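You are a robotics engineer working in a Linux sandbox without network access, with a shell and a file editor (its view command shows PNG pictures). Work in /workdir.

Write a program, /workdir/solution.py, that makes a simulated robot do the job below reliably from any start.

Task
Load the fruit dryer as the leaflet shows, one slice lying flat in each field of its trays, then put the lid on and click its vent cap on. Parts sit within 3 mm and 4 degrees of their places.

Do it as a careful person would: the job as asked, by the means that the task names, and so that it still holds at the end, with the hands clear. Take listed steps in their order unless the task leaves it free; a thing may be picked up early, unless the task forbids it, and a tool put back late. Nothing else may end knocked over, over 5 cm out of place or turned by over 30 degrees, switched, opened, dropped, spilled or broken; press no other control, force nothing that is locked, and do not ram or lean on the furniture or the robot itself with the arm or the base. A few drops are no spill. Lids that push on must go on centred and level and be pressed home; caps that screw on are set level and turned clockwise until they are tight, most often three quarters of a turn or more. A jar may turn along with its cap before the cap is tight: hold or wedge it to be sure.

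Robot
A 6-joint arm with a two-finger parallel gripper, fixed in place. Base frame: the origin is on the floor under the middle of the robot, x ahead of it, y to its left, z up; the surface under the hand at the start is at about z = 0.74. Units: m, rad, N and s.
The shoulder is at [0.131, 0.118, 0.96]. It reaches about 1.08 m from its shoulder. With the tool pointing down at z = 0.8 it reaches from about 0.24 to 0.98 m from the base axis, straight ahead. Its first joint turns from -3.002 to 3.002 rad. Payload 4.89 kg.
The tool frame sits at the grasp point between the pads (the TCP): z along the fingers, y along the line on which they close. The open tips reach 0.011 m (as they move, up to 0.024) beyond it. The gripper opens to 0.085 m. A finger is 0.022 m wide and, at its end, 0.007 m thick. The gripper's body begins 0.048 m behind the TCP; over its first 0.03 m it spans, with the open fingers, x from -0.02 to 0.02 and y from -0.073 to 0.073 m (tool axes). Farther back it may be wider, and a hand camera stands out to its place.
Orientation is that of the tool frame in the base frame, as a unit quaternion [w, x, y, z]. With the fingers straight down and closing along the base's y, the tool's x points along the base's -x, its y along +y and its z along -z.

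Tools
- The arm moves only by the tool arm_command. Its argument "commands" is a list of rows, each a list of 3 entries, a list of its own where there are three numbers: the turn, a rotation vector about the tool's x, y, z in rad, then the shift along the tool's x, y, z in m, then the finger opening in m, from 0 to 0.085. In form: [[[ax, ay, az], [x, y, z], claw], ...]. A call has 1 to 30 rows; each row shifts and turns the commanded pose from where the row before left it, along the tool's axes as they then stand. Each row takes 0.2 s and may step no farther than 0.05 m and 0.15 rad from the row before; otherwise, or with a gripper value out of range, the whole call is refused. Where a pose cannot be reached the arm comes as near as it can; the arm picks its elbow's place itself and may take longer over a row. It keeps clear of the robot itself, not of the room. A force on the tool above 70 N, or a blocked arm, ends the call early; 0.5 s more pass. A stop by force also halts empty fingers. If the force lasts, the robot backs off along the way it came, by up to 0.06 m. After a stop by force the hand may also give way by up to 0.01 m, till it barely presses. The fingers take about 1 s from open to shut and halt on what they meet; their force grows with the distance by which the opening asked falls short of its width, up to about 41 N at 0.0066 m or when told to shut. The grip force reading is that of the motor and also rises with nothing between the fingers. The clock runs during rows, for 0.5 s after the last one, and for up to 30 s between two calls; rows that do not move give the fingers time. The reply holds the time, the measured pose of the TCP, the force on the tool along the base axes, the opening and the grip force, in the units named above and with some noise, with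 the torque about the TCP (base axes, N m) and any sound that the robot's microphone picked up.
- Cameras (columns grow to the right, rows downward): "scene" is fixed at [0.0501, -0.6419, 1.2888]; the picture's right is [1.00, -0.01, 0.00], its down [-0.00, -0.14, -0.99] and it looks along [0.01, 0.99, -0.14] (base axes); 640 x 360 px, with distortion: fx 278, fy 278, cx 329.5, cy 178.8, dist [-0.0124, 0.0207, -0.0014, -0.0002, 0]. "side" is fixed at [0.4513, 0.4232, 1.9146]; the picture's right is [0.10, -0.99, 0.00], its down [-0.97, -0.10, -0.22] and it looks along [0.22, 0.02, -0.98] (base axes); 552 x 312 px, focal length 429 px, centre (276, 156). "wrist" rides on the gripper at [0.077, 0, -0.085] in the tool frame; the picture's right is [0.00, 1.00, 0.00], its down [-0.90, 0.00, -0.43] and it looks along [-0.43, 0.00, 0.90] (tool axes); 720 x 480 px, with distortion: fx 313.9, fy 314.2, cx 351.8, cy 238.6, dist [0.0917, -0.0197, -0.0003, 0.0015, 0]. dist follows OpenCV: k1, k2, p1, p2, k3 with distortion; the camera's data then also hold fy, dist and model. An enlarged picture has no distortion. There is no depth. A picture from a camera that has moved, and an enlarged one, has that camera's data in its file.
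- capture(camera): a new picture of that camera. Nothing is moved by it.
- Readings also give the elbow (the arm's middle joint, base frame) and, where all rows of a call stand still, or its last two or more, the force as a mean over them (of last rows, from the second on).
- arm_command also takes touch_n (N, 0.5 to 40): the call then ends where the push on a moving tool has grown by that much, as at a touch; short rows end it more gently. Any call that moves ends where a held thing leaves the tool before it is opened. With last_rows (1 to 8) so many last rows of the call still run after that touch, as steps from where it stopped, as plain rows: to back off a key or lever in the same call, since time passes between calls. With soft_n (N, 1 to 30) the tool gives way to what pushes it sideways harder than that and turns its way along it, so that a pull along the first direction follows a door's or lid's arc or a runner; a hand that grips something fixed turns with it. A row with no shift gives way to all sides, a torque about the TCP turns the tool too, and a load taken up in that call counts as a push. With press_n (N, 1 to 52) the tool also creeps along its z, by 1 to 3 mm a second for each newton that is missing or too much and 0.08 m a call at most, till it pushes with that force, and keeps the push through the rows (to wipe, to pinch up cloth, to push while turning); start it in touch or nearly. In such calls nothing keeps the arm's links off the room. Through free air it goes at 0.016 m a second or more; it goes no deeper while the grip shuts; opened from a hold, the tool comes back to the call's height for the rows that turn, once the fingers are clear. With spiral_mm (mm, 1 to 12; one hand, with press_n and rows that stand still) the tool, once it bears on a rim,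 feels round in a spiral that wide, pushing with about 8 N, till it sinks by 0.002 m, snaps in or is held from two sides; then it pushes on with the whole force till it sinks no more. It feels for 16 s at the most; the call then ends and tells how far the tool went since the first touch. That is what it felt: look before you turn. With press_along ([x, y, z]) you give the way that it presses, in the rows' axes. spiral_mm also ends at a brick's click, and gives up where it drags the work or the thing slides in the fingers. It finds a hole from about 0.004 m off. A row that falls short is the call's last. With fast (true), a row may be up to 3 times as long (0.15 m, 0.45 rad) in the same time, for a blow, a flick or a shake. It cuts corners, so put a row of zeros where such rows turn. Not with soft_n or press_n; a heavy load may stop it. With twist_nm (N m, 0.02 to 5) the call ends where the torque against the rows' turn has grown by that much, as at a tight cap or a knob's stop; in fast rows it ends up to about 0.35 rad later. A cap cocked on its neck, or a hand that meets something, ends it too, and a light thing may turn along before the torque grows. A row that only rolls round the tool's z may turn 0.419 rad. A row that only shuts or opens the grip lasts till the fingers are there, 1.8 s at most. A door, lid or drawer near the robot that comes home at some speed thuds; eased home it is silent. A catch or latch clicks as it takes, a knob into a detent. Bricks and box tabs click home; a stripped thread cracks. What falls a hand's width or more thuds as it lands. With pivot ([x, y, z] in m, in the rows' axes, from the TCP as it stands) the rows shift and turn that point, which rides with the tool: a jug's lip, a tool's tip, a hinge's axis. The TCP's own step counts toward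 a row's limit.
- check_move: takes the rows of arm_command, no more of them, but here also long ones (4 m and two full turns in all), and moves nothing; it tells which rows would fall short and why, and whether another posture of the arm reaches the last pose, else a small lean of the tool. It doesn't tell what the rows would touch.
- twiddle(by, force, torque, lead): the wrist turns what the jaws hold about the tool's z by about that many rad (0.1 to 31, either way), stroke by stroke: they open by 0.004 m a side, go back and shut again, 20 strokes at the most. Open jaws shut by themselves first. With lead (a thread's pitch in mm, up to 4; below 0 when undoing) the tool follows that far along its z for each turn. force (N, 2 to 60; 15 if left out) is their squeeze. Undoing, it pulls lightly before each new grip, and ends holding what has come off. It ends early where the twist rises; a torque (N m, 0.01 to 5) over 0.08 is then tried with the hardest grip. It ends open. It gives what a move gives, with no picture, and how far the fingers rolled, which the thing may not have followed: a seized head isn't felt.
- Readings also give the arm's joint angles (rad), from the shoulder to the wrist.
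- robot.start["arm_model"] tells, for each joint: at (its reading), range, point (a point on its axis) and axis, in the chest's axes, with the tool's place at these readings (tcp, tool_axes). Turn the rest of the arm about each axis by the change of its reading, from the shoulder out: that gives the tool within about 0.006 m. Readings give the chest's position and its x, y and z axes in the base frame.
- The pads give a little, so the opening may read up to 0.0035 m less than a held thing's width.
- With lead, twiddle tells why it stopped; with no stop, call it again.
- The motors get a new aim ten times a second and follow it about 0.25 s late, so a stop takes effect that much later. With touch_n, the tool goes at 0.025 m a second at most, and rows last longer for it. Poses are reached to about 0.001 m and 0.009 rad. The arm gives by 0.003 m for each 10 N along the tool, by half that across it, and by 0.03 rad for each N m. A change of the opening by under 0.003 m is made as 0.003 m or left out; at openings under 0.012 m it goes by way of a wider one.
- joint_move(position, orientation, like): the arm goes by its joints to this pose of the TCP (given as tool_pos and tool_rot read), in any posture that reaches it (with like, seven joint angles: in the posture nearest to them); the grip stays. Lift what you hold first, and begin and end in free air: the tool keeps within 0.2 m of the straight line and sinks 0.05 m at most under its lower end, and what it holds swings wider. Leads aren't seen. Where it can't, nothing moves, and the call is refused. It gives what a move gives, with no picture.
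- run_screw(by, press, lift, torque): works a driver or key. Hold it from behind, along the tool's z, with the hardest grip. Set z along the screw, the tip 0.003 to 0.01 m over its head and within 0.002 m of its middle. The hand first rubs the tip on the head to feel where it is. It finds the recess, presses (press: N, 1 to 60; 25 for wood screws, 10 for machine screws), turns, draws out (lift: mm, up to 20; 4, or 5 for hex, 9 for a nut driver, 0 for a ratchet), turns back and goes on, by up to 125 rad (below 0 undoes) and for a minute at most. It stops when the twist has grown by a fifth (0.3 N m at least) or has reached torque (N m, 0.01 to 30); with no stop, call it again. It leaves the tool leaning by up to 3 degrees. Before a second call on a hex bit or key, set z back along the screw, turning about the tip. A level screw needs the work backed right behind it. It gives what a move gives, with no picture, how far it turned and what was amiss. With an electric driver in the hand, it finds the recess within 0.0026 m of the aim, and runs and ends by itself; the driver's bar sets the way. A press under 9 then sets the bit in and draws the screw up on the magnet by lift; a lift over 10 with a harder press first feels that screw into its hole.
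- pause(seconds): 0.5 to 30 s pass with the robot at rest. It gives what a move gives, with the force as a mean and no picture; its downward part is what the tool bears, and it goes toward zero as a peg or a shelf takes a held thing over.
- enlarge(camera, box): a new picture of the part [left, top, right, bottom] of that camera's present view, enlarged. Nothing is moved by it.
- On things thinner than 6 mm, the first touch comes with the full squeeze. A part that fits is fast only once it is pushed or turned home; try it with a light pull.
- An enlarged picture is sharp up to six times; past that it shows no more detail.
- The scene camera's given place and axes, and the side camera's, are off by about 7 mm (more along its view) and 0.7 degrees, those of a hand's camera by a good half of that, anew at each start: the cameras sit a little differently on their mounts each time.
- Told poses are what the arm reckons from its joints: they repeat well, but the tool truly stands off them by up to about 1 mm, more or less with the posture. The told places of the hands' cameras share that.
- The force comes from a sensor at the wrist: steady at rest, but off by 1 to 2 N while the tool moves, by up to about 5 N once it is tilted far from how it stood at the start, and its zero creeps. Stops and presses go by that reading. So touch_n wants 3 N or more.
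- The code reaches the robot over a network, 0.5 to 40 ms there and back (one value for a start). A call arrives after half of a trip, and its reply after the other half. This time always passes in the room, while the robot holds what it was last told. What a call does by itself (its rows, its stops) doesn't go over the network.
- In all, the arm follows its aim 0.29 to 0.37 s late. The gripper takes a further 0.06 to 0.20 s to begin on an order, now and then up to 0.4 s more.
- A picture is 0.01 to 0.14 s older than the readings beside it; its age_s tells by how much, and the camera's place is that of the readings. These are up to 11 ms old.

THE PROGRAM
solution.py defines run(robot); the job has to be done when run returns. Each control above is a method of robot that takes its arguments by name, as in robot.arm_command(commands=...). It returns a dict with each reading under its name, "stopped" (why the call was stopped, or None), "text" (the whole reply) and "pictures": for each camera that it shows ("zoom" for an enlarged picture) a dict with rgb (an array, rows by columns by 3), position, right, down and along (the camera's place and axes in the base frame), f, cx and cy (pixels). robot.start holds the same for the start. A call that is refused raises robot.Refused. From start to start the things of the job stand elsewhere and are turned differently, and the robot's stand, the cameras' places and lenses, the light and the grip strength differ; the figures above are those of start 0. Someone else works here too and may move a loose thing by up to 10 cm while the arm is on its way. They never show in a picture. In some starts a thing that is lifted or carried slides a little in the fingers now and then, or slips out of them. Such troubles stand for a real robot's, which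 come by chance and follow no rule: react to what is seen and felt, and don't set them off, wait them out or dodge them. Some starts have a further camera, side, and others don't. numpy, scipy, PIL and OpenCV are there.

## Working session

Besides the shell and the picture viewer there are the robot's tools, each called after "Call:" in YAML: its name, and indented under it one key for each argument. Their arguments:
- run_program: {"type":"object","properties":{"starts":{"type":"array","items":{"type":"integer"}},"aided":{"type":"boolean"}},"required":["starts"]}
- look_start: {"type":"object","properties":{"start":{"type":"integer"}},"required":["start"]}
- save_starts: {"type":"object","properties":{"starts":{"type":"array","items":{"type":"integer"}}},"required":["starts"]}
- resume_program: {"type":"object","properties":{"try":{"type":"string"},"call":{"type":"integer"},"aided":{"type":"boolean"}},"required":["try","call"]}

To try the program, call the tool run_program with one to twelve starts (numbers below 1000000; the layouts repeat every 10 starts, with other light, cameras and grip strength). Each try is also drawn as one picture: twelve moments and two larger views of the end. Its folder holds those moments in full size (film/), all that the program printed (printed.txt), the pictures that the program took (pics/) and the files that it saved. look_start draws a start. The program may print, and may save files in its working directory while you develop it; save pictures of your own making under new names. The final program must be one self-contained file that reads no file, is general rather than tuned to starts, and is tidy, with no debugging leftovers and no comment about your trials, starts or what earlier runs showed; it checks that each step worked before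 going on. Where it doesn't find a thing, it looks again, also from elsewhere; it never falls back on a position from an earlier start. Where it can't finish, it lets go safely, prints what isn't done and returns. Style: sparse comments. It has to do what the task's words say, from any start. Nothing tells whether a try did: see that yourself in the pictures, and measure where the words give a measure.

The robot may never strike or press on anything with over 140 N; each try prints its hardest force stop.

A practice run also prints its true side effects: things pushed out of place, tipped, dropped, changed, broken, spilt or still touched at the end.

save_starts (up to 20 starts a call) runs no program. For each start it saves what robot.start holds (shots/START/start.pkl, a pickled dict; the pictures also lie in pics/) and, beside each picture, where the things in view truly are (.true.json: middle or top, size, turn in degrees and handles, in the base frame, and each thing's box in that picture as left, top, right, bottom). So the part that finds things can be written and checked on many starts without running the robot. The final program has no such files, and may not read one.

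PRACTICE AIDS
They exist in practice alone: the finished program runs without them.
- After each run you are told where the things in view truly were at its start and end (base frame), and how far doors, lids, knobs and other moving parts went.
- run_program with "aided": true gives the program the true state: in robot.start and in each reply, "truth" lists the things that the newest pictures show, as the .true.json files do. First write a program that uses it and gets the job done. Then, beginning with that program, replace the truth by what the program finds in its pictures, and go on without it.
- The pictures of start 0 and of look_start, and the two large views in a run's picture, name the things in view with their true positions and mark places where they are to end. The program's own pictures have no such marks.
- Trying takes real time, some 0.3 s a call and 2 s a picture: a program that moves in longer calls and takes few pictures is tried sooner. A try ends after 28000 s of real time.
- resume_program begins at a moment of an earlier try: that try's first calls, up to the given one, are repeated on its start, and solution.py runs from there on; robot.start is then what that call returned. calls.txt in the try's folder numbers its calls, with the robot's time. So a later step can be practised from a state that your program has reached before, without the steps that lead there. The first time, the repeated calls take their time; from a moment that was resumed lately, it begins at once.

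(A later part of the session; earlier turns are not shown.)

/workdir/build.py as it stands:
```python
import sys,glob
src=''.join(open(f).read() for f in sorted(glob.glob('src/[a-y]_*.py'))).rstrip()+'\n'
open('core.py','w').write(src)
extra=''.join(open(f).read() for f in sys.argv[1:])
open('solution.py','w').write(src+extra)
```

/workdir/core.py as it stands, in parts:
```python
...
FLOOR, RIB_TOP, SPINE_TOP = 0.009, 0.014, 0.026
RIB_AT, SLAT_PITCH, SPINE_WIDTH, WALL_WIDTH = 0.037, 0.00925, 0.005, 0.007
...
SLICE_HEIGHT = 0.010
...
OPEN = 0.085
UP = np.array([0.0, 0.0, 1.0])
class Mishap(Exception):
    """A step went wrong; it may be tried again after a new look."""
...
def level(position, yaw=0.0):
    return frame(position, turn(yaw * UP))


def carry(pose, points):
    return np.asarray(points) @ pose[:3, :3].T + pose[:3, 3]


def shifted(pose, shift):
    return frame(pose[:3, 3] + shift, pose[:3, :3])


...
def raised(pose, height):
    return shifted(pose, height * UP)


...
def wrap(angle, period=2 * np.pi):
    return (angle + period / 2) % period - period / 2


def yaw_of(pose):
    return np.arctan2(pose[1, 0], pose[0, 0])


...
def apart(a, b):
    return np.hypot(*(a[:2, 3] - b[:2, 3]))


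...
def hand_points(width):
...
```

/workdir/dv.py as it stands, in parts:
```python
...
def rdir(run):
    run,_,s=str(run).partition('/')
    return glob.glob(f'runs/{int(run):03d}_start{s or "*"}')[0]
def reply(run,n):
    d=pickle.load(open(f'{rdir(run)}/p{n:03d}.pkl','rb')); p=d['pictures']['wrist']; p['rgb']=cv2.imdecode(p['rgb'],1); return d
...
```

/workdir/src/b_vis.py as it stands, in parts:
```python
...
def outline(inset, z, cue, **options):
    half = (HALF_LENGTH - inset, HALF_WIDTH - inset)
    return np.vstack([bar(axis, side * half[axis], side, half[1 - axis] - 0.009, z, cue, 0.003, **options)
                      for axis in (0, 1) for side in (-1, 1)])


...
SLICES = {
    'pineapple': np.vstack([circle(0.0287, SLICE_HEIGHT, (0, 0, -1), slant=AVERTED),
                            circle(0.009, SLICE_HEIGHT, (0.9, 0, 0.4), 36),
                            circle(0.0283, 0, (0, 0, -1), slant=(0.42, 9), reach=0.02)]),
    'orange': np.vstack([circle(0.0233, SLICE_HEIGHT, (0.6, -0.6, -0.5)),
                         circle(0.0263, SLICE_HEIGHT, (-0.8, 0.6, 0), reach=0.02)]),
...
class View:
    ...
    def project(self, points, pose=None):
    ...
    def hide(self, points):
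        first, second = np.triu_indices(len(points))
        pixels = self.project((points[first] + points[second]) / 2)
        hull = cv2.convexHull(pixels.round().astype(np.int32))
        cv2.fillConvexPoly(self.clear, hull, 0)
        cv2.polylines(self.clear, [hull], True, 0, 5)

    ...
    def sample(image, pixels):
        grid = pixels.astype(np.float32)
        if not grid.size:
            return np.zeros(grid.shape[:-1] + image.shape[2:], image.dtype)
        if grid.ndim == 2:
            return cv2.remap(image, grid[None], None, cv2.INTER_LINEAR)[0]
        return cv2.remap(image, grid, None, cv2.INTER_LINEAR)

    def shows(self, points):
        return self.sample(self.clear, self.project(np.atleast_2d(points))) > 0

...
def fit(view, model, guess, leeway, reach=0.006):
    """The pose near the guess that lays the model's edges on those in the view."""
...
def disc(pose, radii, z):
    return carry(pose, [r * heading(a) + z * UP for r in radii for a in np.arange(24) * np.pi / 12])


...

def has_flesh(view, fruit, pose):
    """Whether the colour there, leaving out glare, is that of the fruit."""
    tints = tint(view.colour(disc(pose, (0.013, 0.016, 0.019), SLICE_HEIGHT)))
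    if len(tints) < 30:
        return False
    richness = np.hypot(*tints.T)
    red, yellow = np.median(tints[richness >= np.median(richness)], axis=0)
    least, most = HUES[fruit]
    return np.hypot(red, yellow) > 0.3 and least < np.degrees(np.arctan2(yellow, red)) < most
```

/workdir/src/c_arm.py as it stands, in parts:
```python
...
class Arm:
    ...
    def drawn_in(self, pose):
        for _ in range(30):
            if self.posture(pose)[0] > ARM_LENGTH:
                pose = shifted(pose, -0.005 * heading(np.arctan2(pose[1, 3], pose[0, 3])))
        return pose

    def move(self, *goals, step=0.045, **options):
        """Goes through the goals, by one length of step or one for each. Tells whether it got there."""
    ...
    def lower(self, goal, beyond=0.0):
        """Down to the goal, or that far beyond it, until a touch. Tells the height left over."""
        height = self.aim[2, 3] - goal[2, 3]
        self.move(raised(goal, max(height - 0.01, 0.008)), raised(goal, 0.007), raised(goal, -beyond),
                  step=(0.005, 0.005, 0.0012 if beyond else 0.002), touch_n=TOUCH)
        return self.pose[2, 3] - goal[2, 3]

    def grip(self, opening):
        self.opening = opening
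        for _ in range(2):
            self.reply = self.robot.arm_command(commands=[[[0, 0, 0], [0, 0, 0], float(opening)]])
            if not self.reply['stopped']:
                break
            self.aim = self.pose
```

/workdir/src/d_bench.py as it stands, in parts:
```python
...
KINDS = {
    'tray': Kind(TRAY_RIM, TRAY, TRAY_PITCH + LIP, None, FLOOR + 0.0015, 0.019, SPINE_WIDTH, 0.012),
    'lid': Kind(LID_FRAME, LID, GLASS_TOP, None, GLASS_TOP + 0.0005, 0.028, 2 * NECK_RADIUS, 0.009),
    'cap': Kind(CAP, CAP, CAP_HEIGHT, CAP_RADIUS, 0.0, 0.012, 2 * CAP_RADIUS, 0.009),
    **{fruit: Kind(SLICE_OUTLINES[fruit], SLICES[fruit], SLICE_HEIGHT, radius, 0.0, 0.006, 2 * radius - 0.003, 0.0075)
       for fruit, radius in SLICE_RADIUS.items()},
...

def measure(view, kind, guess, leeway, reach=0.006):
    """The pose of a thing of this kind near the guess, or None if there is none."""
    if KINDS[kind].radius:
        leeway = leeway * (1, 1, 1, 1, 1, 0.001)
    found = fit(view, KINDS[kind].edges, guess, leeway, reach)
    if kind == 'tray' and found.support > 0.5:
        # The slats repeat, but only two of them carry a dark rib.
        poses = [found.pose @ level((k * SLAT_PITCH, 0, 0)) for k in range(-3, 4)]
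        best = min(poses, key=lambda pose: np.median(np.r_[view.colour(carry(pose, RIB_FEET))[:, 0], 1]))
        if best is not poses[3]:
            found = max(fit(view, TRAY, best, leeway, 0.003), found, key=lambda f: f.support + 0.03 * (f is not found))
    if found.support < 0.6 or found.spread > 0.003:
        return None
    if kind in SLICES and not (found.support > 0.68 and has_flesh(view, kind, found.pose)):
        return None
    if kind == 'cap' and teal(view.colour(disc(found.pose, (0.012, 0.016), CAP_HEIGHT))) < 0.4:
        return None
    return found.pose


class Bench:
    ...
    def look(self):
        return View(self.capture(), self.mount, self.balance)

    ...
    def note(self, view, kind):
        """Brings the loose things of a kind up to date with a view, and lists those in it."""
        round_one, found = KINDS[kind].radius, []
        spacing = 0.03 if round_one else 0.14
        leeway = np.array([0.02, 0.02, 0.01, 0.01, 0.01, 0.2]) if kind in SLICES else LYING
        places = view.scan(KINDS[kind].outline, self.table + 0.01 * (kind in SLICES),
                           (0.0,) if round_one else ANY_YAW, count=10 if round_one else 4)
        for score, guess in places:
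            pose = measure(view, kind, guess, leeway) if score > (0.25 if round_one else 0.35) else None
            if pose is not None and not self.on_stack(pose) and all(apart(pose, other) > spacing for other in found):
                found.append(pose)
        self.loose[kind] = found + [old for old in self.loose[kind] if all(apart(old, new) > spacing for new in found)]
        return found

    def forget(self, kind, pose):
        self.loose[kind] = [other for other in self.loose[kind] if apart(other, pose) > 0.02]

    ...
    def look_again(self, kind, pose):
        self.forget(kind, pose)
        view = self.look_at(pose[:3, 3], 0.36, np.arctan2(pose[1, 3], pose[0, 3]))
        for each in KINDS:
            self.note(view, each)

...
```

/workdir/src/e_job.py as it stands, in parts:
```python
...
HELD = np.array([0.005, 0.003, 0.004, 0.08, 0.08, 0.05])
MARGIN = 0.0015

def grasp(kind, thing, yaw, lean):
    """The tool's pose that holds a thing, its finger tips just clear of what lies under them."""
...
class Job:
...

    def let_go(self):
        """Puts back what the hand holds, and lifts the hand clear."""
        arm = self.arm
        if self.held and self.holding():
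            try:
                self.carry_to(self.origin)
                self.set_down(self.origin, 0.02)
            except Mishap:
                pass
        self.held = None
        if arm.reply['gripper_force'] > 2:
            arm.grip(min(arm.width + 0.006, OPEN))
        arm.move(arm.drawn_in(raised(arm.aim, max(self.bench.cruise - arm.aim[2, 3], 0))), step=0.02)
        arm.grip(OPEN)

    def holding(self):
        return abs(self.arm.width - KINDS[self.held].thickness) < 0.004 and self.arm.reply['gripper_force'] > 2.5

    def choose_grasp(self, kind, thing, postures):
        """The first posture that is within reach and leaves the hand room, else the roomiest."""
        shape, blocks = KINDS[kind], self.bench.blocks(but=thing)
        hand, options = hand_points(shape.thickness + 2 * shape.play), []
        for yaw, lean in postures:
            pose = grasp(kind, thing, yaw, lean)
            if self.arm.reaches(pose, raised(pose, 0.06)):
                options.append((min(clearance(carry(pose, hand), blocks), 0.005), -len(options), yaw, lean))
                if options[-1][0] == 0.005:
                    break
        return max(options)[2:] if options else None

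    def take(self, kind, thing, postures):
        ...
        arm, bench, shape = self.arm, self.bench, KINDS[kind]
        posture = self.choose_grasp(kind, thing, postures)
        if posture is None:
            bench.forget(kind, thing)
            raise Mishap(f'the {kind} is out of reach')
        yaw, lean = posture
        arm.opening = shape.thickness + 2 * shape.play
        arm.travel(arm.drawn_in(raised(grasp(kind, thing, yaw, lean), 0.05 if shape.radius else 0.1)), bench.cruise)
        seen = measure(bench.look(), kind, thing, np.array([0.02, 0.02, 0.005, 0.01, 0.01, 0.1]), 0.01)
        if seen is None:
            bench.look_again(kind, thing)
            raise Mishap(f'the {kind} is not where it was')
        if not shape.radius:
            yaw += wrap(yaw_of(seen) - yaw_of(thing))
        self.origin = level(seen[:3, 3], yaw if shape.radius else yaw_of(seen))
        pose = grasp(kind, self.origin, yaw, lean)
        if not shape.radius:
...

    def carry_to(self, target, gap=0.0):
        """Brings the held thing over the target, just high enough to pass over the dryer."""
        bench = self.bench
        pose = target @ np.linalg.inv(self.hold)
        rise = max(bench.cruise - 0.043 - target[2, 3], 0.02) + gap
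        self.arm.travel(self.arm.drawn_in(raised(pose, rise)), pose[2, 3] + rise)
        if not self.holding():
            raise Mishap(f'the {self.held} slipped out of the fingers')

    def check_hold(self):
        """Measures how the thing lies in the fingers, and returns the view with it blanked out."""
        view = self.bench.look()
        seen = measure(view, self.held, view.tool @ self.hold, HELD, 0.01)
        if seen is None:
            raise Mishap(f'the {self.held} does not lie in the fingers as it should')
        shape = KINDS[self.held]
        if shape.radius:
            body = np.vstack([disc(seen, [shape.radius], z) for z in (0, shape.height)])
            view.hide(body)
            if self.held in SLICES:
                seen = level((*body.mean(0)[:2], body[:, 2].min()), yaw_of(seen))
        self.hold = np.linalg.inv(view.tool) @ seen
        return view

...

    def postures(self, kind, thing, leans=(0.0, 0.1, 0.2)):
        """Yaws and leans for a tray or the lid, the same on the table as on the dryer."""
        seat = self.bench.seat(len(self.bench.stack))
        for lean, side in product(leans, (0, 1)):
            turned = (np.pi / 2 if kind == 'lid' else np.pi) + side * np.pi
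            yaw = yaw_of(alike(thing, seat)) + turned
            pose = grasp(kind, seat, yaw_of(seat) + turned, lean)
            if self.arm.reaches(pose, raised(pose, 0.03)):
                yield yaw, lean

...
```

View /workdir/v/a.png

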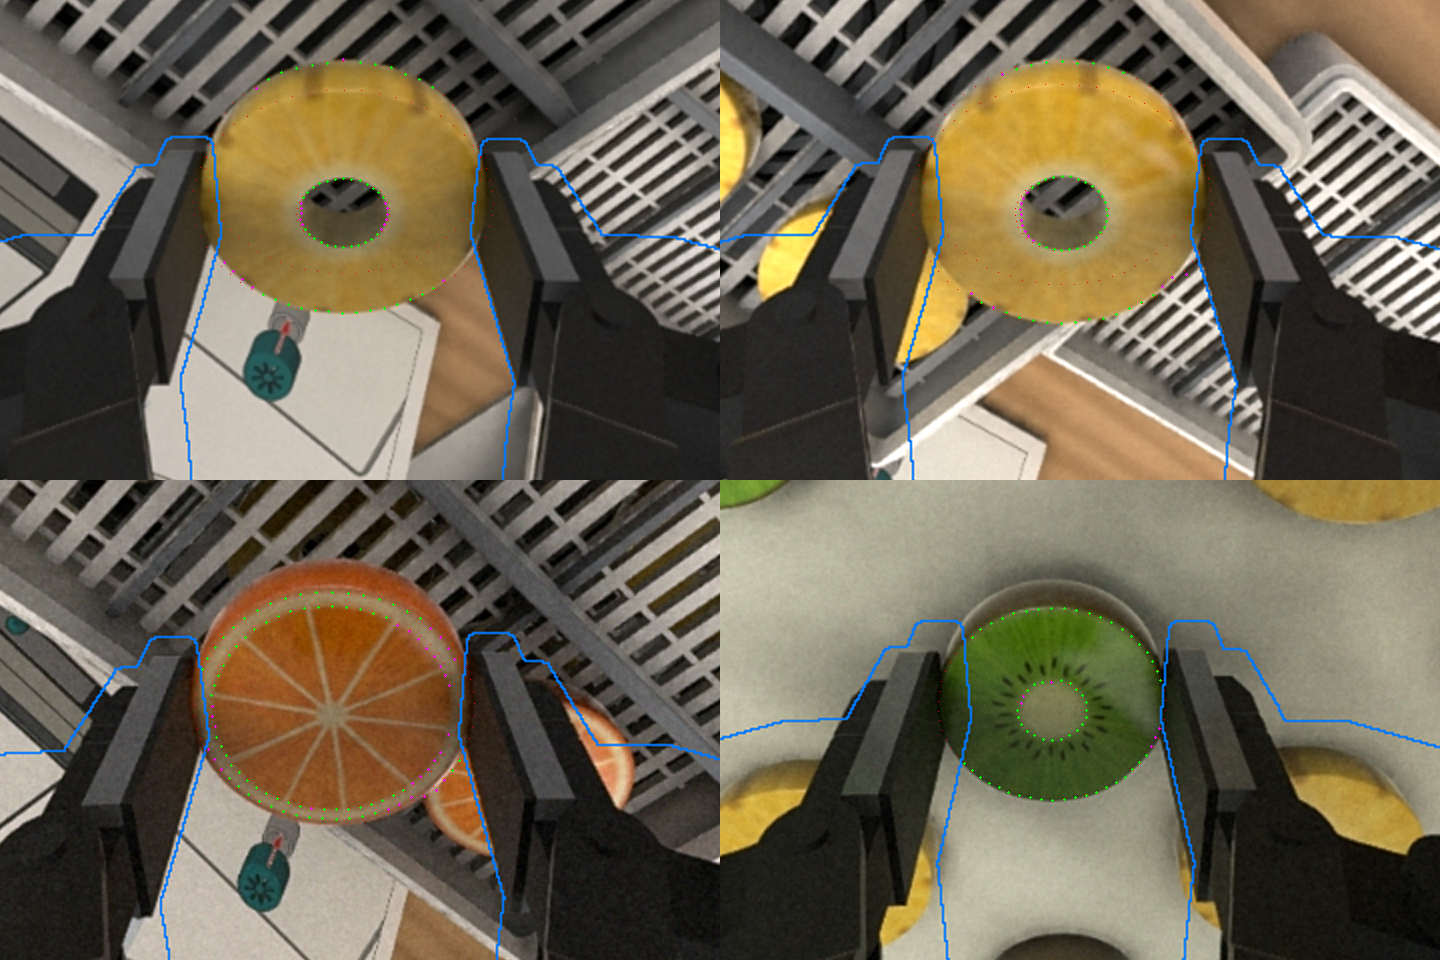

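```bash
cd /workdir && python - <<'E'
import re
def sub(f,a,b,n=1):
    s=open(f).read(); assert s.count(a)>=1,(f,a); open(f,'w').write(s.replace(a,b))
V,A,B,J='src/b_vis.py','src/c_arm.py','src/d_bench.py','src/e_job.py'
sub(V,'''def has_flesh(''','''def slatted(view, pose):
    """The share of a tray's floor where the slats are lighter than the gaps beside them."""
    slats = np.array([(k * SLAT_PITCH, side * y, FLOOR) for k in range(-10, 11) if abs(k) != 4
                      for y in np.linspace(0.02, 0.06, 5) for side in (-1, 1)])
    slat, left, right = (view.sample(view.lab, view.project(carry(pose, slats + (shift, 0, 0))))[:, 0]
                         for shift in (0, SLAT_PITCH / 2, -SLAT_PITCH / 2))
    return np.mean((slat > np.maximum(left, right) + 2) & view.shows(carry(pose, slats)))


def roughness(view, pose):
    """How fast the lightness typically changes within a part's outline."""
    points = carry(pose, list(product(np.linspace(-0.095, 0.095, 24), np.linspace(-0.06, 0.06, 16), [0.008])))
    pixels = view.project(points[view.shows(points)])
    return np.median(np.r_[np.hypot(*(view.sample(image, pixels)[:, 0] for image in view.slopes)), 9])


def has_flesh(''')
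sub(B,'''radius, 0.0, 0.006, 2 * radius - 0.003, 0.0075)''','''radius,
                   0.002, 0.007, 2 * radius - 0.0026, 0.0075)''')
sub(B,'''    found = fit(view, KINDS[kind].edges, guess, leeway, reach)
''','''    fits = [fit(view, KINDS[kind].edges * np.r_[1, narrowed, [1] * 10], guess, leeway, reach)
            for narrowed in ((0.99, 0.96) if squeezed else (1,))]
    found = max(fits, key=lambda each: each.support)
''')
sub(B,'''leeway, reach=0.006):
    """The pose of''','''leeway, reach=0.006, squeezed=False):
    """The pose of''')
sub(B,'''    if found.support < 0.6 or found.spread > 0.003:
''','''    if kind == 'tray' and found.support > 0.3 and slatted(view, found.pose) > 0.85:
        return found.pose
    if found.support < 0.6 or found.spread > 0.003:
''')
sub(B,'''            pose = measure(view, kind, guess, leeway) if score > (0.25 if round_one else 0.35) else None
''','''            if score < (0.25 if round_one else 0.3) or kind == 'lid' and roughness(view, guess) > 1.3:
                continue
            pose = measure(view, kind, guess, leeway)
            if kind == 'tray' and pose is not None and slatted(view, pose) < 0.8:
                continue
''')
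s=open(J).read()
a=s.index('    def let_go'); b=s.index('    def choose_grasp')
s=s[:a]+'''    def let_go(self):
        """Puts back what the hand holds, and lifts the hand clear."""
        arm = self.arm
        if self.held and self.holding():
            try:
                self.carry_to(self.origin)
                self.set_down(self.origin, 0.02)
            except Mishap:
                pass
        self.held = None
        if arm.reply['gripper_force'] > 2:
            arm.grip(min(arm.width + 0.006, OPEN))
        arm.move(arm.drawn_in(raised(arm.aim, max(self.bench.cruise - arm.aim[2, 3], 0))), step=0.02)
        arm.grip(OPEN)

    def holding(self):
        """Whether the fingers are held apart. A slice is gripped too lightly to tell."""
        return self.held in SLICES or abs(self.arm.width - KINDS[self.held].thickness) < 0.004

'''+s[b:]
a=s.index('        seen = measure(bench.look(), kind, thing'); b=s.index('    def carry_to')
s=s[:a]+'''        view = bench.look()
        seen = measure(view, kind, thing, np.array([0.02, 0.02, 0.005, 0.01, 0.01, 0.1]), 0.01)
        if seen is None:
            bench.look_again(kind, thing)
            raise Mishap(f'the {kind} is not where it was')
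        if not shape.radius:
            yaw += wrap(yaw_of(seen) - yaw_of(thing))
        self.origin = level(seen[:3, 3], yaw if shape.radius else yaw_of(seen))
        pose = grasp(kind, self.origin, yaw, lean)
        if not shape.radius:
            arm.move(raised(pose, 0.04))
        if arm.lower(pose, 0.011 if kind in SLICES else 0.0) > 0.002:
            raise Mishap(f'the fingers met something above the {kind}')
        if kind in SLICES:
            # The finger tips have felt the height that the slice lies at, which places it along the line of sight.
            ground = carry(arm.pose, hand_points(arm.width))[:, 2].min() if arm.reply['stopped'] else seen[2, 3]
            sight = seen[:3, 3] + SLICE_HEIGHT * UP - view.pose[:3, 3]
            self.origin = shifted(self.origin, sight * (ground - seen[2, 3]) / sight[2])
            arm.move(grasp(kind, self.origin, yaw, lean), step=0.004)
        elif arm.reply['stopped']:
            arm.move(raised(arm.aim, MARGIN))
        arm.grip(shape.thickness if kind in SLICES else 0.0)
        self.held, self.hold = kind, np.linalg.inv(arm.pose) @ self.origin
        self.hold[1, 3] = 0
        if not self.holding():
            self.held = None
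            raise Mishap(f'the fingers missed the {kind}')
        bench.forget(kind, thing)

'''+s[b:]
a=s.index('        view = self.bench.look()\n        seen = measure(view, self.held'); b=s.index('    def postures')
s=s[:a]+'''        view, soft = self.bench.look(), self.held in SLICES
        expected = view.tool @ self.hold
        seen = measure(view, self.held, expected, HELD_SLICE if soft else HELD, 0.01, soft)
        if seen is None or soft and apart(seen, expected) > 0.004:
            raise Mishap(f'the {self.held} does not lie in the fingers as it should')
        shape = KINDS[self.held]
        if shape.radius:
            view.hide(np.vstack([disc(seen, [shape.radius], z) for z in (0, shape.height)]))
        if not soft:
            self.hold = np.linalg.inv(view.tool) @ seen
        return view

    def set_down(self, target, beyond=0.004):
        """Lowers the held thing until it bears, opens, and lifts the hand off it."""
        arm, kind = self.arm, self.held
        pose = target @ np.linalg.inv(self.hold)
        short = arm.lower(pose, 0.001 if kind in SLICES else beyond)
        if not self.holding():
            raise Mishap(f'the {kind} slipped out of the fingers')
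        if short > 0.003 and target is not self.origin:
            raise Mishap(f'the {kind} caught on something')
        arm.grip(KINDS[kind].thickness + (0.0045 if kind in SLICES else 0.014))
        self.held = None
        arm.move(arm.drawn_in(raised(arm.aim, 0.035)), step=0.01)
        if target is self.origin:
            self.bench.loose[kind].append(target)

'''+s[b:]
s=s.replace('MARGIN = 0.0015','HELD_SLICE = np.array([0.005, 0.005, 0.0002, 0.08, 0.08, 0.05])\nMARGIN = 0.0015')
open(J,'w').write(s)
sub(A,'''        for _ in range(2):
            self.reply = self.robot.arm_command(commands=[[[0, 0, 0], [0, 0, 0], float(opening)]])
            if not self.reply['stopped']:
                break
            self.aim = self.pose
''','''        self.reply = self.robot.arm_command(commands=[[[0, 0, 0], [0, 0, 0], float(opening)]])
        if self.reply['stopped']:
            self.reply = self.robot.pause(seconds=1.0)
            self.aim = self.pose
''')
E
cat >> dbg.py <<'E'
E
python build.py dbg.py && python -c "import core"
```

```text
(no output)
```

Call:
run_program:
  starts: [0,3,4,6,7,8]
  aided: true

```text
start 0: the program ran to its end; ended at 615 s after 312 calls; force stops 0; side effects: none; picture: runs/015_start0/film.png
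truly, at the start (base frame, m): fruit dryer base middle [0.765, 0.45, 0.771], turned -95.0 degrees; drying tray middle [0.564, 0.706, 0.756], turned -89.0 degrees; pineapple ring middle [0.793, 0.259, 0.757], turned -91.0 degrees; pineapple ring middle [0.708, 0.176, 0.757], turned -24.0 degrees; pineapple ring middle [0.54, 0.094, 0.757], turned 43.0 degrees; pineapple ring middle [0.792, 0.091, 0.757], turned 110.0 degrees; pineapple ring middle [0.625, 0.261, 0.757], turned 177.0 degrees; pineapple ring middle [0.54, 0.178, 0.757], turned -116.0 degrees; drying tray middle [0.763, 0.716, 0.756], turned -89.0 degrees; orange slice middle [0.708, 0.092, 0.757], turned -91.0 degrees; orange slice middle [0.541, 0.262, 0.757], turned -24.0 degrees; orange slice middle [0.792, 0.175, 0.757], turned 43.0 degrees; kiwi slice middle [0.709, 0.26, 0.757], turned 110.0 degrees; kiwi slice middle [0.624, 0.093, 0.757], turned 177.0 degrees; kiwi slice middle [0.624, 0.177, 0.757], turned -116.0 degrees; dryer lid middle [0.568, 0.44, 0.758], turned -90.0 degrees
truly, at the end (base frame, m): fruit dryer base middle [0.765, 0.45, 0.771], turned -95.0 degrees; drying tray middle [0.769, 0.449, 0.814], turned -95.0 degrees; pineapple ring middle [0.724, 0.379, 0.812], turned -105.0 degrees; pineapple ring middle [0.739, 0.526, 0.812], turned -28.0 degrees; pineapple ring middle [0.816, 0.52, 0.812], turned 44.0 degrees; pineapple ring middle [0.731, 0.453, 0.812], turned 111.0 degrees; pineapple ring middle [0.802, 0.373, 0.812], turned 177.0 degrees; pineapple ring middle [0.809, 0.445, 0.812], turned -116.0 degrees; drying tray middle [0.769, 0.449, 0.842], turned -95.0 degrees; orange slice middle [0.808, 0.446, 0.84], turned -90.0 degrees; orange slice middle [0.816,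 0.52, 0.84], turned -23.0 degrees; orange slice middle [0.802, 0.372, 0.84], turned 44.0 degrees; kiwi slice middle [0.712, 0.261, 0.757], turned 111.0 degrees; kiwi slice middle [0.737, 0.527, 0.84], turned -179.0 degrees; kiwi slice middle [0.73, 0.453, 0.84], turned -116.0 degrees; dryer lid middle [0.568, 0.44, 0.758], turned -90.0 degrees
trying again: the fingers missed the tray
trying again: the tray is not where it was
trying again: the dryer is not where it was
trying again: the dryer is not where it was
trying again: the dryer is not where it was
trying again: the dryer is not where it was
trying again: the dryer is not where it was
trying again: the dryer is not where it was
Not done (it went wrong too often): fill tray 2, put the lid on, put the cap on, click the cap home
calls {'pic': 79, 'call': 312} real 743 cpu 42

start 3: the program ran to its end; ended at 348 s after 175 calls; force stops 0; side effects: none; picture: runs/015_start3/film.png
truly, at the start (base frame, m): fruit dryer base middle [0.761, 0.44, 0.771], turned -90.0 degrees; drying tray middle [0.585, 0.72, 0.756], turned -91.0 degrees; pineapple ring middle [0.761, 0.258, 0.757], turned -90.0 degrees; pineapple ring middle [0.676, 0.174, 0.757], turned -23.0 degrees; pineapple ring middle [0.508, 0.09, 0.757], turned 44.0 degrees; pineapple ring middle [0.76, 0.09, 0.757], turned 111.0 degrees; pineapple ring middle [0.593, 0.258, 0.757], turned 178.0 degrees; pineapple ring middle [0.508, 0.174, 0.757], turned -115.0 degrees; drying tray middle [0.778, 0.713, 0.756], turned -84.0 degrees; orange slice middle [0.676, 0.09, 0.757], turned -90.0 degrees; orange slice middle [0.509, 0.258, 0.757], turned -23.0 degrees; orange slice middle [0.76, 0.174, 0.757], turned 44.0 degrees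; kiwi slice middle [0.677, 0.258, 0.757], turned 111.0 degrees; kiwi slice middle [0.592, 0.09, 0.757], turned 178.0 degrees; kiwi slice middle [0.592, 0.174, 0.757], turned -115.0 degrees; dryer lid middle [0.57, 0.441, 0.758], turned -89.0 degrees
truly, at the end (base frame, m): fruit dryer base middle [0.76, 0.44, 0.771], turned -90.0 degrees; drying tray middle [0.765, 0.44, 0.814], turned -90.0 degrees; pineapple ring middle [0.757, 0.258, 0.757], turned -88.0 degrees; pineapple ring middle [0.727, 0.515, 0.812], turned -23.0 degrees; pineapple ring middle [0.803, 0.515, 0.812], turned 44.0 degrees; pineapple ring middle [0.729, 0.405, 0.817], turned 133.0 degrees; pineapple ring middle [0.804, 0.367, 0.812], turned 179.0 degrees; pineapple ring middle [0.804, 0.442, 0.812], turned -116.0 degrees; drying tray middle [0.778, 0.713, 0.756], turned -84.0 degrees; orange slice middle [0.676, 0.09, 0.757], turned -90.0 degrees; orange slice middle [0.509, 0.258, 0.757], turned -23.0 degrees; orange slice middle [0.76, 0.174, 0.757], turned 44.0 degrees; kiwi slice middle [0.677, 0.258, 0.757], turned 111.0 degrees; kiwi slice middle [0.592, 0.09, 0.757], turned 178.0 degrees; kiwi slice middle [0.592, 0.174, 0.757], turned -115.0 degrees; dryer lid middle [0.57, 0.441, 0.758], turned -89.0 degrees
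trying again: a move was cut short: stopped in row 2: the held thing left the tool; the commanded pose is now the measured one
trying again: a move was cut short: stopped in row 12: the held thing left the tool; the commanded pose is now the measured one
trying again: the pineapple is not where it was
trying again: the pineapple caught on something
trying again: the pineapple caught on something
trying again: the pineapple caught on something
Not done (it went wrong too often): fill tray 1, set tray 2, fill tray 2, put the lid on, put the cap on, click the cap home
calls {'pic': 45, 'call': 175} real 479 cpu 35

start 4: the program ran to its end; ended at 572 s after 298 calls; force stops 0; side effects: none; picture: runs/015_start4/film.png
truly, at the start (base frame, m): fruit dryer base middle [0.767, 0.432, 0.771], turned -86.0 degrees; drying tray middle [0.565, 0.716, 0.756], turned -90.0 degrees; pineapple ring middle [0.798, 0.245, 0.757], turned -90.0 degrees; pineapple ring middle [0.714, 0.161, 0.757], turned -23.0 degrees; pineapple ring middle [0.545, 0.079, 0.757], turned 44.0 degrees; pineapple ring middle [0.797, 0.077, 0.757], turned 111.0 degrees; pineapple ring middle [0.63, 0.246, 0.757], turned 178.0 degrees; pineapple ring middle [0.546, 0.163, 0.757], turned -115.0 degrees; drying tray middle [0.768, 0.692, 0.756], turned -92.0 degrees; orange slice middle [0.713, 0.077, 0.757], turned -90.0 degrees; orange slice middle [0.546, 0.247, 0.757], turned -23.0 degrees; orange slice middle [0.798, 0.161, 0.757], turned 44.0 degrees; kiwi slice middle [0.714, 0.245, 0.757], turned 111.0 degrees; kiwi slice middle [0.629, 0.078, 0.757], turned 178.0 degrees; kiwi slice middle [0.63, 0.162, 0.757], turned -115.0 degrees; dryer lid middle [0.568,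 0.445, 0.758], turned -91.0 degrees
truly, at the end (base frame, m): fruit dryer base middle [0.769, 0.433, 0.771], turned -87.0 degrees; drying tray middle [0.773, 0.433, 0.814], turned -87.0 degrees; pineapple ring middle [0.739, 0.357, 0.812], turned -90.0 degrees; pineapple ring middle [0.73, 0.505, 0.812], turned -24.0 degrees; pineapple ring middle [0.807, 0.509, 0.812], turned 42.0 degrees; pineapple ring middle [0.734, 0.431, 0.812], turned 111.0 degrees; pineapple ring middle [0.816, 0.362, 0.812], turned 178.0 degrees; pineapple ring middle [0.813, 0.435, 0.812], turned -116.0 degrees; drying tray middle [0.774, 0.434, 0.842], turned -87.0 degrees; orange slice middle [0.812, 0.437, 0.84], turned -90.0 degrees; orange slice middle [0.808, 0.51, 0.84], turned -24.0 degrees; orange slice middle [0.816, 0.362, 0.84], turned 43.0 degrees; kiwi slice middle [0.714, 0.247, 0.757], turned 104.0 degrees; kiwi slice middle [0.731, 0.505, 0.84], turned 177.0 degrees; kiwi slice middle [0.735, 0.432, 0.84], turned -116.0 degrees; dryer lid middle [0.568, 0.445, 0.758], turned -91.0 degrees
trying again: the dryer is not where it was
trying again: the dryer is not where it was
trying again: a move was cut short: stopped in row 8: the held thing left the tool; the commanded pose is now the measured one
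trying again: the dryer is not where it was
trying again: the dryer is not where it was
trying again: the dryer is not where it was
Not done (it went wrong too often): fill tray 2, put the lid on, put the cap on, click the cap home
calls {'pic': 74, 'call': 298} real 710 cpu 38

start 6: the program ran to its end; ended at 397 s after 207 calls; force stops 0; side effects: none; picture: runs/015_start6/film.png
truly, at the start (base frame, m): fruit dryer base middle [0.775, 0.456, 0.771], turned -89.0 degrees; drying tray middle [0.566, 0.722, 0.756], turned -89.0 degrees; pineapple ring middle [0.815, 0.261, 0.757], turned -90.0 degrees; pineapple ring middle [0.73, 0.178, 0.757], turned -23.0 degrees; pineapple ring middle [0.562, 0.096, 0.757], turned 44.0 degrees; pineapple ring middle [0.814, 0.093, 0.757], turned 111.0 degrees; pineapple ring middle [0.647, 0.263, 0.757], turned 178.0 degrees; pineapple ring middle [0.562, 0.18, 0.757], turned -115.0 degrees; drying tray middle [0.774, 0.714, 0.756], turned -89.0 degrees; orange slice middle [0.73, 0.094, 0.757], turned -90.0 degrees; orange slice middle [0.563, 0.264, 0.757], turned -23.0 degrees; orange slice middle [0.814, 0.177, 0.757], turned 44.0 degrees; kiwi slice middle [0.731, 0.262, 0.757], turned 111.0 degrees; kiwi slice middle [0.646, 0.095, 0.757], turned 178.0 degrees; kiwi slice middle [0.646, 0.179, 0.757], turned -115.0 degrees; dryer lid middle [0.579, 0.448, 0.758], turned -93.0 degrees
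truly, at the end (base frame, m): fruit dryer base middle [0.775, 0.456, 0.771], turned -89.0 degrees; drying tray middle [0.78, 0.456, 0.814], turned -88.0 degrees; pineapple ring middle [0.816, 0.263, 0.757], turned -88.0 degrees; pineapple ring middle [0.74, 0.53, 0.812], turned -24.0 degrees; pineapple ring middle [0.817, 0.532, 0.812], turned 44.0 degrees; pineapple ring middle [0.742, 0.455, 0.812], turned 111.0 degrees; pineapple ring middle [0.821, 0.383, 0.812], turned 178.0 degrees; pineapple ring middle [0.82, 0.458, 0.812], turned -117.0 degrees; drying tray middle [0.774, 0.714, 0.756], turned -89.0 degrees; orange slice middle [0.73, 0.094, 0.757], turned -90.0 degrees; orange slice middle [0.563, 0.264, 0.757], turned -23.0 degrees; orange slice middle [0.814, 0.177, 0.757], turned 44.0 degrees; kiwi slice middle [0.731, 0.262, 0.757], turned 111.0 degrees; kiwi slice middle [0.646, 0.095, 0.757], turned 178.0 degrees; kiwi slice middle [0.646, 0.179, 0.757], turned -115.0 degrees; dryer lid middle [0.579, 0.448, 0.758], turned -93.0 degrees
trying again: the tray is not where it was
trying again: the dryer is not where it was
trying again: the dryer is not where it was
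trying again: the dryer is not where it was
trying again: the dryer is not where it was
trying again: the dryer is not where it was
trying again: the dryer is not where it was
Not done (it went wrong too often): fill tray 1, set tray 2, fill tray 2, put the lid on, put the cap on, click the cap home
calls {'pic': 54, 'call': 207} real 539 cpu 36

start 7: the program ran to its end; ended at 655 s after 321 calls; force stops 0; side effects: none; picture: runs/015_start7/film.png
truly, at the start (base frame, m): fruit dryer base middle [0.763, 0.455, 0.771], turned -92.0 degrees; drying tray middle [0.558, 0.717, 0.756], turned -93.0 degrees; pineapple ring middle [0.762, 0.255, 0.757], turned -87.0 degrees; pineapple ring middle [0.683, 0.167, 0.757], turned -20.0 degrees; pineapple ring middle [0.52, 0.073, 0.757], turned 47.0 degrees; pineapple ring middle [0.772, 0.088, 0.757], turned 114.0 degrees; pineapple ring middle [0.594, 0.246, 0.757], turned -179.0 degrees; pineapple ring middle [0.515, 0.157, 0.757], turned -112.0 degrees; drying tray middle [0.775, 0.72, 0.756], turned -89.0 degrees; orange slice middle [0.688, 0.083, 0.757], turned -87.0 degrees; orange slice middle [0.511, 0.241, 0.757], turned -20.0 degrees; orange slice middle [0.767, 0.172, 0.757], turned 47.0 degrees; kiwi slice middle [0.678, 0.251, 0.757], turned 114.0 degrees; kiwi slice middle [0.604, 0.078, 0.757], turned -179.0 degrees; kiwi slice middle [0.599, 0.162, 0.757], turned -112.0 degrees; dryer lid middle [0.566, 0.454, 0.758], turned -91.0 degrees
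truly, at the end (base frame, m): fruit dryer base middle [0.76, 0.455, 0.771], turned -92.0 degrees; drying tray middle [0.764, 0.455, 0.814], turned -92.0 degrees; pineapple ring middle [0.725, 0.456, 0.812], turned -88.0 degrees; pineapple ring middle [0.802, 0.381, 0.812], turned -19.0 degrees; pineapple ring middle [0.724, 0.382, 0.812], turned 46.0 degrees; pineapple ring middle [0.729, 0.531, 0.812], turned 115.0 degrees; pineapple ring middle [0.804, 0.455, 0.812], turned -179.0 degrees; pineapple ring middle [0.807, 0.527, 0.812], turned -112.0 degrees; drying tray middle [0.764, 0.455, 0.842], turned -92.0 degrees; orange slice middle [0.803, 0.455, 0.84], turned -87.0 degrees; orange slice middle [0.806, 0.529, 0.84], turned -19.0 degrees; orange slice middle [0.801, 0.379, 0.84], turned 53.0 degrees; kiwi slice middle [0.68, 0.252, 0.757], turned 115.0 degrees; kiwi slice middle [0.727, 0.53, 0.84], turned -179.0 degrees; kiwi slice middle [0.725, 0.456, 0.84], turned -108.0 degrees; dryer lid middle [0.566, 0.454, 0.758], turned -91.0 degrees
trying again: the fingers missed the tray
trying again: the tray is not where it was
trying again: the dryer is not where it was
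trying again: the dryer is not where it was
trying again: the dryer is not where it was
trying again: the dryer is not where it was
trying again: the dryer is not where it was
trying again: the dryer is not where it was
Not done (it went wrong too often): fill tray 2, put the lid on, put the cap on, click the cap home
calls {'pic': 84, 'call': 321} real 754 cpu 62

start 8: the program ran to its end; ended at 383 s after 180 calls; force stops 0; side effects: none; picture: runs/015_start8/film.png
truly, at the start (base frame, m): fruit dryer base middle [0.761, 0.429, 0.771], turned -89.0 degrees; drying tray middle [0.577, 0.713, 0.756], turned -89.0 degrees; pineapple ring middle [0.761, 0.25, 0.757], turned -87.0 degrees; pineapple ring middle [0.681, 0.162, 0.757], turned -20.0 degrees; pineapple ring middle [0.517, 0.071, 0.757], turned 47.0 degrees; pineapple ring middle [0.769, 0.082, 0.757], turned 114.0 degrees; pineapple ring middle [0.593, 0.242, 0.757], turned -179.0 degrees; pineapple ring middle [0.513, 0.155, 0.757], turned -112.0 degrees; drying tray middle [0.777, 0.7, 0.756], turned -83.0 degrees; orange slice middle [0.685, 0.078, 0.757], turned -87.0 degrees; orange slice middle [0.51, 0.239, 0.757], turned -20.0 degrees; orange slice middle [0.765, 0.166, 0.757], turned 47.0 degrees; kiwi slice middle [0.677, 0.246, 0.757], turned 114.0 degrees; kiwi slice middle [0.601, 0.074, 0.757], turned -179.0 degrees; kiwi slice middle [0.597, 0.158, 0.757], turned -112.0 degrees; dryer lid middle [0.56, 0.449, 0.758], turned -89.0 degrees
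truly, at the end (base frame, m): fruit dryer base middle [0.761, 0.429, 0.771], turned -89.0 degrees; drying tray middle [0.766, 0.43, 0.814], turned -89.0 degrees; pineapple ring middle [0.726, 0.429, 0.812], turned -99.0 degrees; pineapple ring middle [0.695, 0.301, 0.768], turned 2.0 degrees; pineapple ring middle [0.803, 0.506, 0.812], turned 47.0 degrees; pineapple ring middle [0.726, 0.503, 0.812], turned 114.0 degrees; pineapple ring middle [0.806, 0.358, 0.812], turned -179.0 degrees; pineapple ring middle [0.804, 0.43, 0.812], turned -116.0 degrees; drying tray middle [0.777, 0.7, 0.756], turned -83.0 degrees; orange slice middle [0.685, 0.078, 0.757], turned -87.0 degrees; orange slice middle [0.51, 0.239, 0.757], turned -20.0 degrees; orange slice middle [0.765, 0.166, 0.757], turned 47.0 degrees; kiwi slice middle [0.677, 0.246, 0.757], turned 114.0 degrees; kiwi slice middle [0.601, 0.074, 0.757], turned -179.0 degrees; kiwi slice middle [0.597, 0.158, 0.757], turned -112.0 degrees; dryer lid middle [0.56, 0.449, 0.758], turned -89.0 degrees
trying again: a move was cut short: stopped in row 5: the held thing left the tool; the commanded pose is now the measured one
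trying again: a move was cut short: stopped in row 9: the held thing left the tool; the commanded pose is now the measured one
trying again: the pineapple is not where it was
trying again: no pineapple is in sight
trying again: no pineapple is in sight
trying again: no pineapple is in sight
Not done (it went wrong too often): fill tray 1, set tray 2, fill tray 2, put the lid on, put the cap on, click the cap home
calls {'pic': 57, 'call': 180} real 531 cpu 96
```

```bash
cd /workdir && cat > lg.py <<'E'
import sys,re
from dv import rdir
run=sys.argv[1]; back=int(sys.argv[2]) if len(sys.argv)>2 else 8; which=[int(x) for x in sys.argv[3:]]
L=[l for l in open(rdir(run)+'/log.txt').read().split('\n') if 'choose_grasp' not in l and 'hint' not in l and ' PIC ' not in l]
k=0
for i,l in enumerate(L):
    if l.strip().startswith('!') and not L[i-1].strip().startswith('!'):
        if not which or k in which:
            print('---',run,k)
            for x in L[max(i-back,0):i+1]:
                x=re.sub(r'; the commanded pose.*','',x.strip()); x=x.replace('stopped in ','').replace('the force on the tool changed by as much as was asked','TOUCH').replace(', ',' ')
                print(x[:150])
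        k+=1
E
python lg.py 15/0 7 0 1 2; python lg.py 15/6 5 0 1;  python lg.py 15/3 8 0 1; python lg.py 15/8 7 0 1; python lg.py 15/4 6 2
```

```text
--- 15/0 0
> take  tray [0.5637 0.7067 0.7387 y91.3 t0.0]
#29 t61.4 n14 [0.5634 0.7072 0.875] F [0.1 -0.7 -0.4] w 0.0293 0.0
fit V15 1134 [0.5637 0.7067 0.7387 y91.3 t0.0] -> [0.5635 0.7061 0.7386 y91.3 t0.2] sup 1.00 sp 0.08
#31 t62.8 n3 [0.5635 0.706 0.8141] F [0.1 -0.5 0.2] w 0.0293 0.1
#32 t66.0 n12 [0.5638 0.706 0.7743] F [0.1 -0.1 0.0] w 0.0293 0.0
< lower  [0.5635 0.7061 0.7741 y-88.7 t180.0] 0.0000 = 0.0002
#33 t67.7 n1 [0.5638 0.706 0.7743] F [0.0 -0.5 -0.1] w 0.0 30.6
! take Mishap('the fingers missed the tray')
--- 15/0 1
< note = ([0.5589 0.8657 0.7388 y0.0 t0.0])
> note  V18 pineapple
< note = ()
> note  V18 orange
< note = ()
> note  V18 kiwi
< note = ()
! take Mishap('the tray is not where it was')
--- 15/0 2
> check_hold
fit V64 84 [0.7242 0.3798 0.8703 y39.7 t0.3] -> [0.7243 0.3792 0.8701 y39.7 t2.2] sup 0.83 sp 0.18
fit V64 84 [0.7242 0.3798 0.8703 y39.7 t0.3] -> [0.7244 0.3791 0.8701 y39.7 t1.8] sup 0.83 sp 0.17
< check_hold = V64
> follow_stack  V64
fit V64 1134 [0.7690 0.4499 0.8249 y-95.3 t0.0] -> [0.7680 0.4501 0.8248 y-95.3 t0.1] sup 0.32 sp 0.10
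< follow_stack = False
! lay Mishap('the dryer is not where it was')
--- 15/6 0
< note = ()
> note  V16 orange
< note = ()
> note  V16 kiwi
< note = ()
! take Mishap('the tray is not where it was')
--- 15/6 1
fit V39 156 [0.7432 0.3815 0.8429 y46.6 t0.0] -> [0.7433 0.3811 0.8430 y46.6 t0.7] sup 0.80 sp 0.16
< check_hold = V39
> follow_stack  V39
fit V39 1134 [0.7798 0.4564 0.7979 y-88.4 t0.0] -> [0.7798 0.4563 0.7978 y-88.5 t0.1] sup 0.58 sp 0.09
< follow_stack = False
! lay Mishap('the dryer is not where it was')
--- 15/3 0
#55 t108.9 n13 [0.5091 0.173 0.8308] F [0.1 0.3 -0.2] w 0.0708 0.0
fit V22 156 [0.5079 0.1736 0.7565 y0.0 t0.1] -> [0.5082 0.1744 0.7518 y-0.0 t0.6] sup 1.00 sp 0.24
#57 t115.0 n27 [0.509 0.1739 0.7676] F [0.1 0.1 0.5] w 0.0708 0.0 row 27: TOUCH
< lower  [0.5082 0.1744 0.7747 y-135.1 t180.0] 0.0110 = -0.0071
#58 t116.0 n2 [0.5077 0.1743 0.7752] F [0.0 0.2 -0.4] w 0.0708 0.1
#59 t117.0 n1 [0.5077 0.1743 0.7754] F [0.0 0.1 0.6] w 0.0556 19.2
> carry_to  [0.8033 0.4404 0.8063 y44.9 t0.0]
#60 t117.9 n14 [0.5068 0.1744 0.8284] F [0.3 0.0 -0.4] w 0.0552 0.1 row 2: the held thing left the tool
! carry_to Mishap('a move was cut short: row 2: the held thing left the tool
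--- 15/3 1
#106 t208.1 n13 [0.7609 0.0907 0.8304] F [0.3 -0.1 0.2] w 0.0703 0.2
fit V33 156 [0.7608 0.0909 0.7571 y0.0 t0.1] -> [0.7601 0.0900 0.7515 y-0.0 t0.6] sup 1.00 sp 0.23
#108 t214.3 n27 [0.7605 0.0899 0.7679] F [0.1 0.0 -0.2] w 0.0703 0.0 row 27: TOUCH
< lower  [0.7601 0.0900 0.7744 y-135.1 t180.0] 0.0110 = -0.0065
#109 t215.3 n2 [0.7591 0.089 0.7749] F [-0.2 0.1 -0.2] w 0.0703 0.0
#110 t216.9 n1 [0.7592 0.0889 0.775] F [0.0 0.1 -0.1] w 0.0571 3.6
> carry_to  [0.7254 0.4401 0.8063 y44.9 t0.0]
#111 t219.8 n12 [0.7232 0.4398 0.8635] F [-0.2 -0.3 0.1] w 0.0552 0.1 row 12: the held thing left the tool
! carry_to Mishap('a move was cut short: row 12: the held thing left the tool
--- 15/8 0
fit V22 156 [0.5142 0.1553 0.7554 y0.0 t0.1] -> [0.5139 0.1554 0.7529 y-0.0 t0.5] sup 1.00 sp 0.22
#57 t112.8 n27 [0.5142 0.1552 0.7685] F [-0.5 0.6 1.1] w 0.0706 0.3 row 27: TOUCH
< lower  [0.5139 0.1554 0.7758 y-133.9 t180.0] 0.0110 = -0.0073
#58 t113.9 n2 [0.5141 0.1553 0.7758] F [-0.6 0.0 -0.1] w 0.0706 0.1
#59 t115.1 n1 [0.5141 0.1553 0.7758] F [-0.5 0.2 -0.3] w 0.0569 3.8
> carry_to  [0.8056 0.4316 0.8079 y46.1 t0.0]
#60 t116.7 n14 [0.5362 0.1765 0.8662] F [-0.8 -0.2 0.1] w 0.0551 0.1 row 5: the held thing left the tool
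! carry_to Mishap('a move was cut short: row 5: the held thing left the tool
--- 15/8 1
fit V30 156 [0.6840 0.1631 0.7486 y-0.0 t0.1] -> [0.6817 0.1627 0.7527 y-0.0 t0.6] sup 1.00 sp 0.22
#95 t188.3 n25 [0.6819 0.1623 0.7684] F [0.4 -0.5 0.6] w 0.0706 0.1 row 25: TOUCH
< lower  [0.6817 0.1627 0.7757 y-133.9 t180.0] 0.0110 = -0.0073
#96 t189.4 n2 [0.6814 0.1629 0.7763] F [0.6 0.8 -0.5] w 0.0706 0.1
#97 t190.4 n1 [0.6815 0.1629 0.7762] F [0.8 0.5 0.0] w 0.0569 3.2
> carry_to  [0.7261 0.5043 0.8079 y46.1 t0.0]
#98 t192.8 n13 [0.7073 0.368 0.8664] F [0.1 0.0 -0.6] w 0.0551 0.2 row 9: the held thing left the tool
! carry_to Mishap('a move was cut short: row 9: the held thing left the tool
--- 15/4 2
#238 t460.9 n26 [0.7147 0.248 0.7715] F [-0.1 0.3 1.0] w 0.0583 0.1 row 25: TOUCH
< lower  [0.7146 0.2477 0.7770 y-131.5 t180.0] 0.0110 = -0.0055
#239 t462.0 n2 [0.7146 0.2469 0.7778] F [0.7 -0.6 0.1] w 0.0583 0.1
#240 t463.2 n1 [0.7146 0.2469 0.778] F [1.1 0.0 0.7] w 0.0436 0.3
> carry_to  [0.7393 0.3590 0.8362 y48.5 t0.0]
#241 t465.4 n8 [0.738 0.359 0.8971] F [1.0 -0.2 0.0] w 0.0436 1.0 row 8: the held thing left the tool
! carry_to Mishap('a move was cut short: row 8: the held thing left the tool
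```

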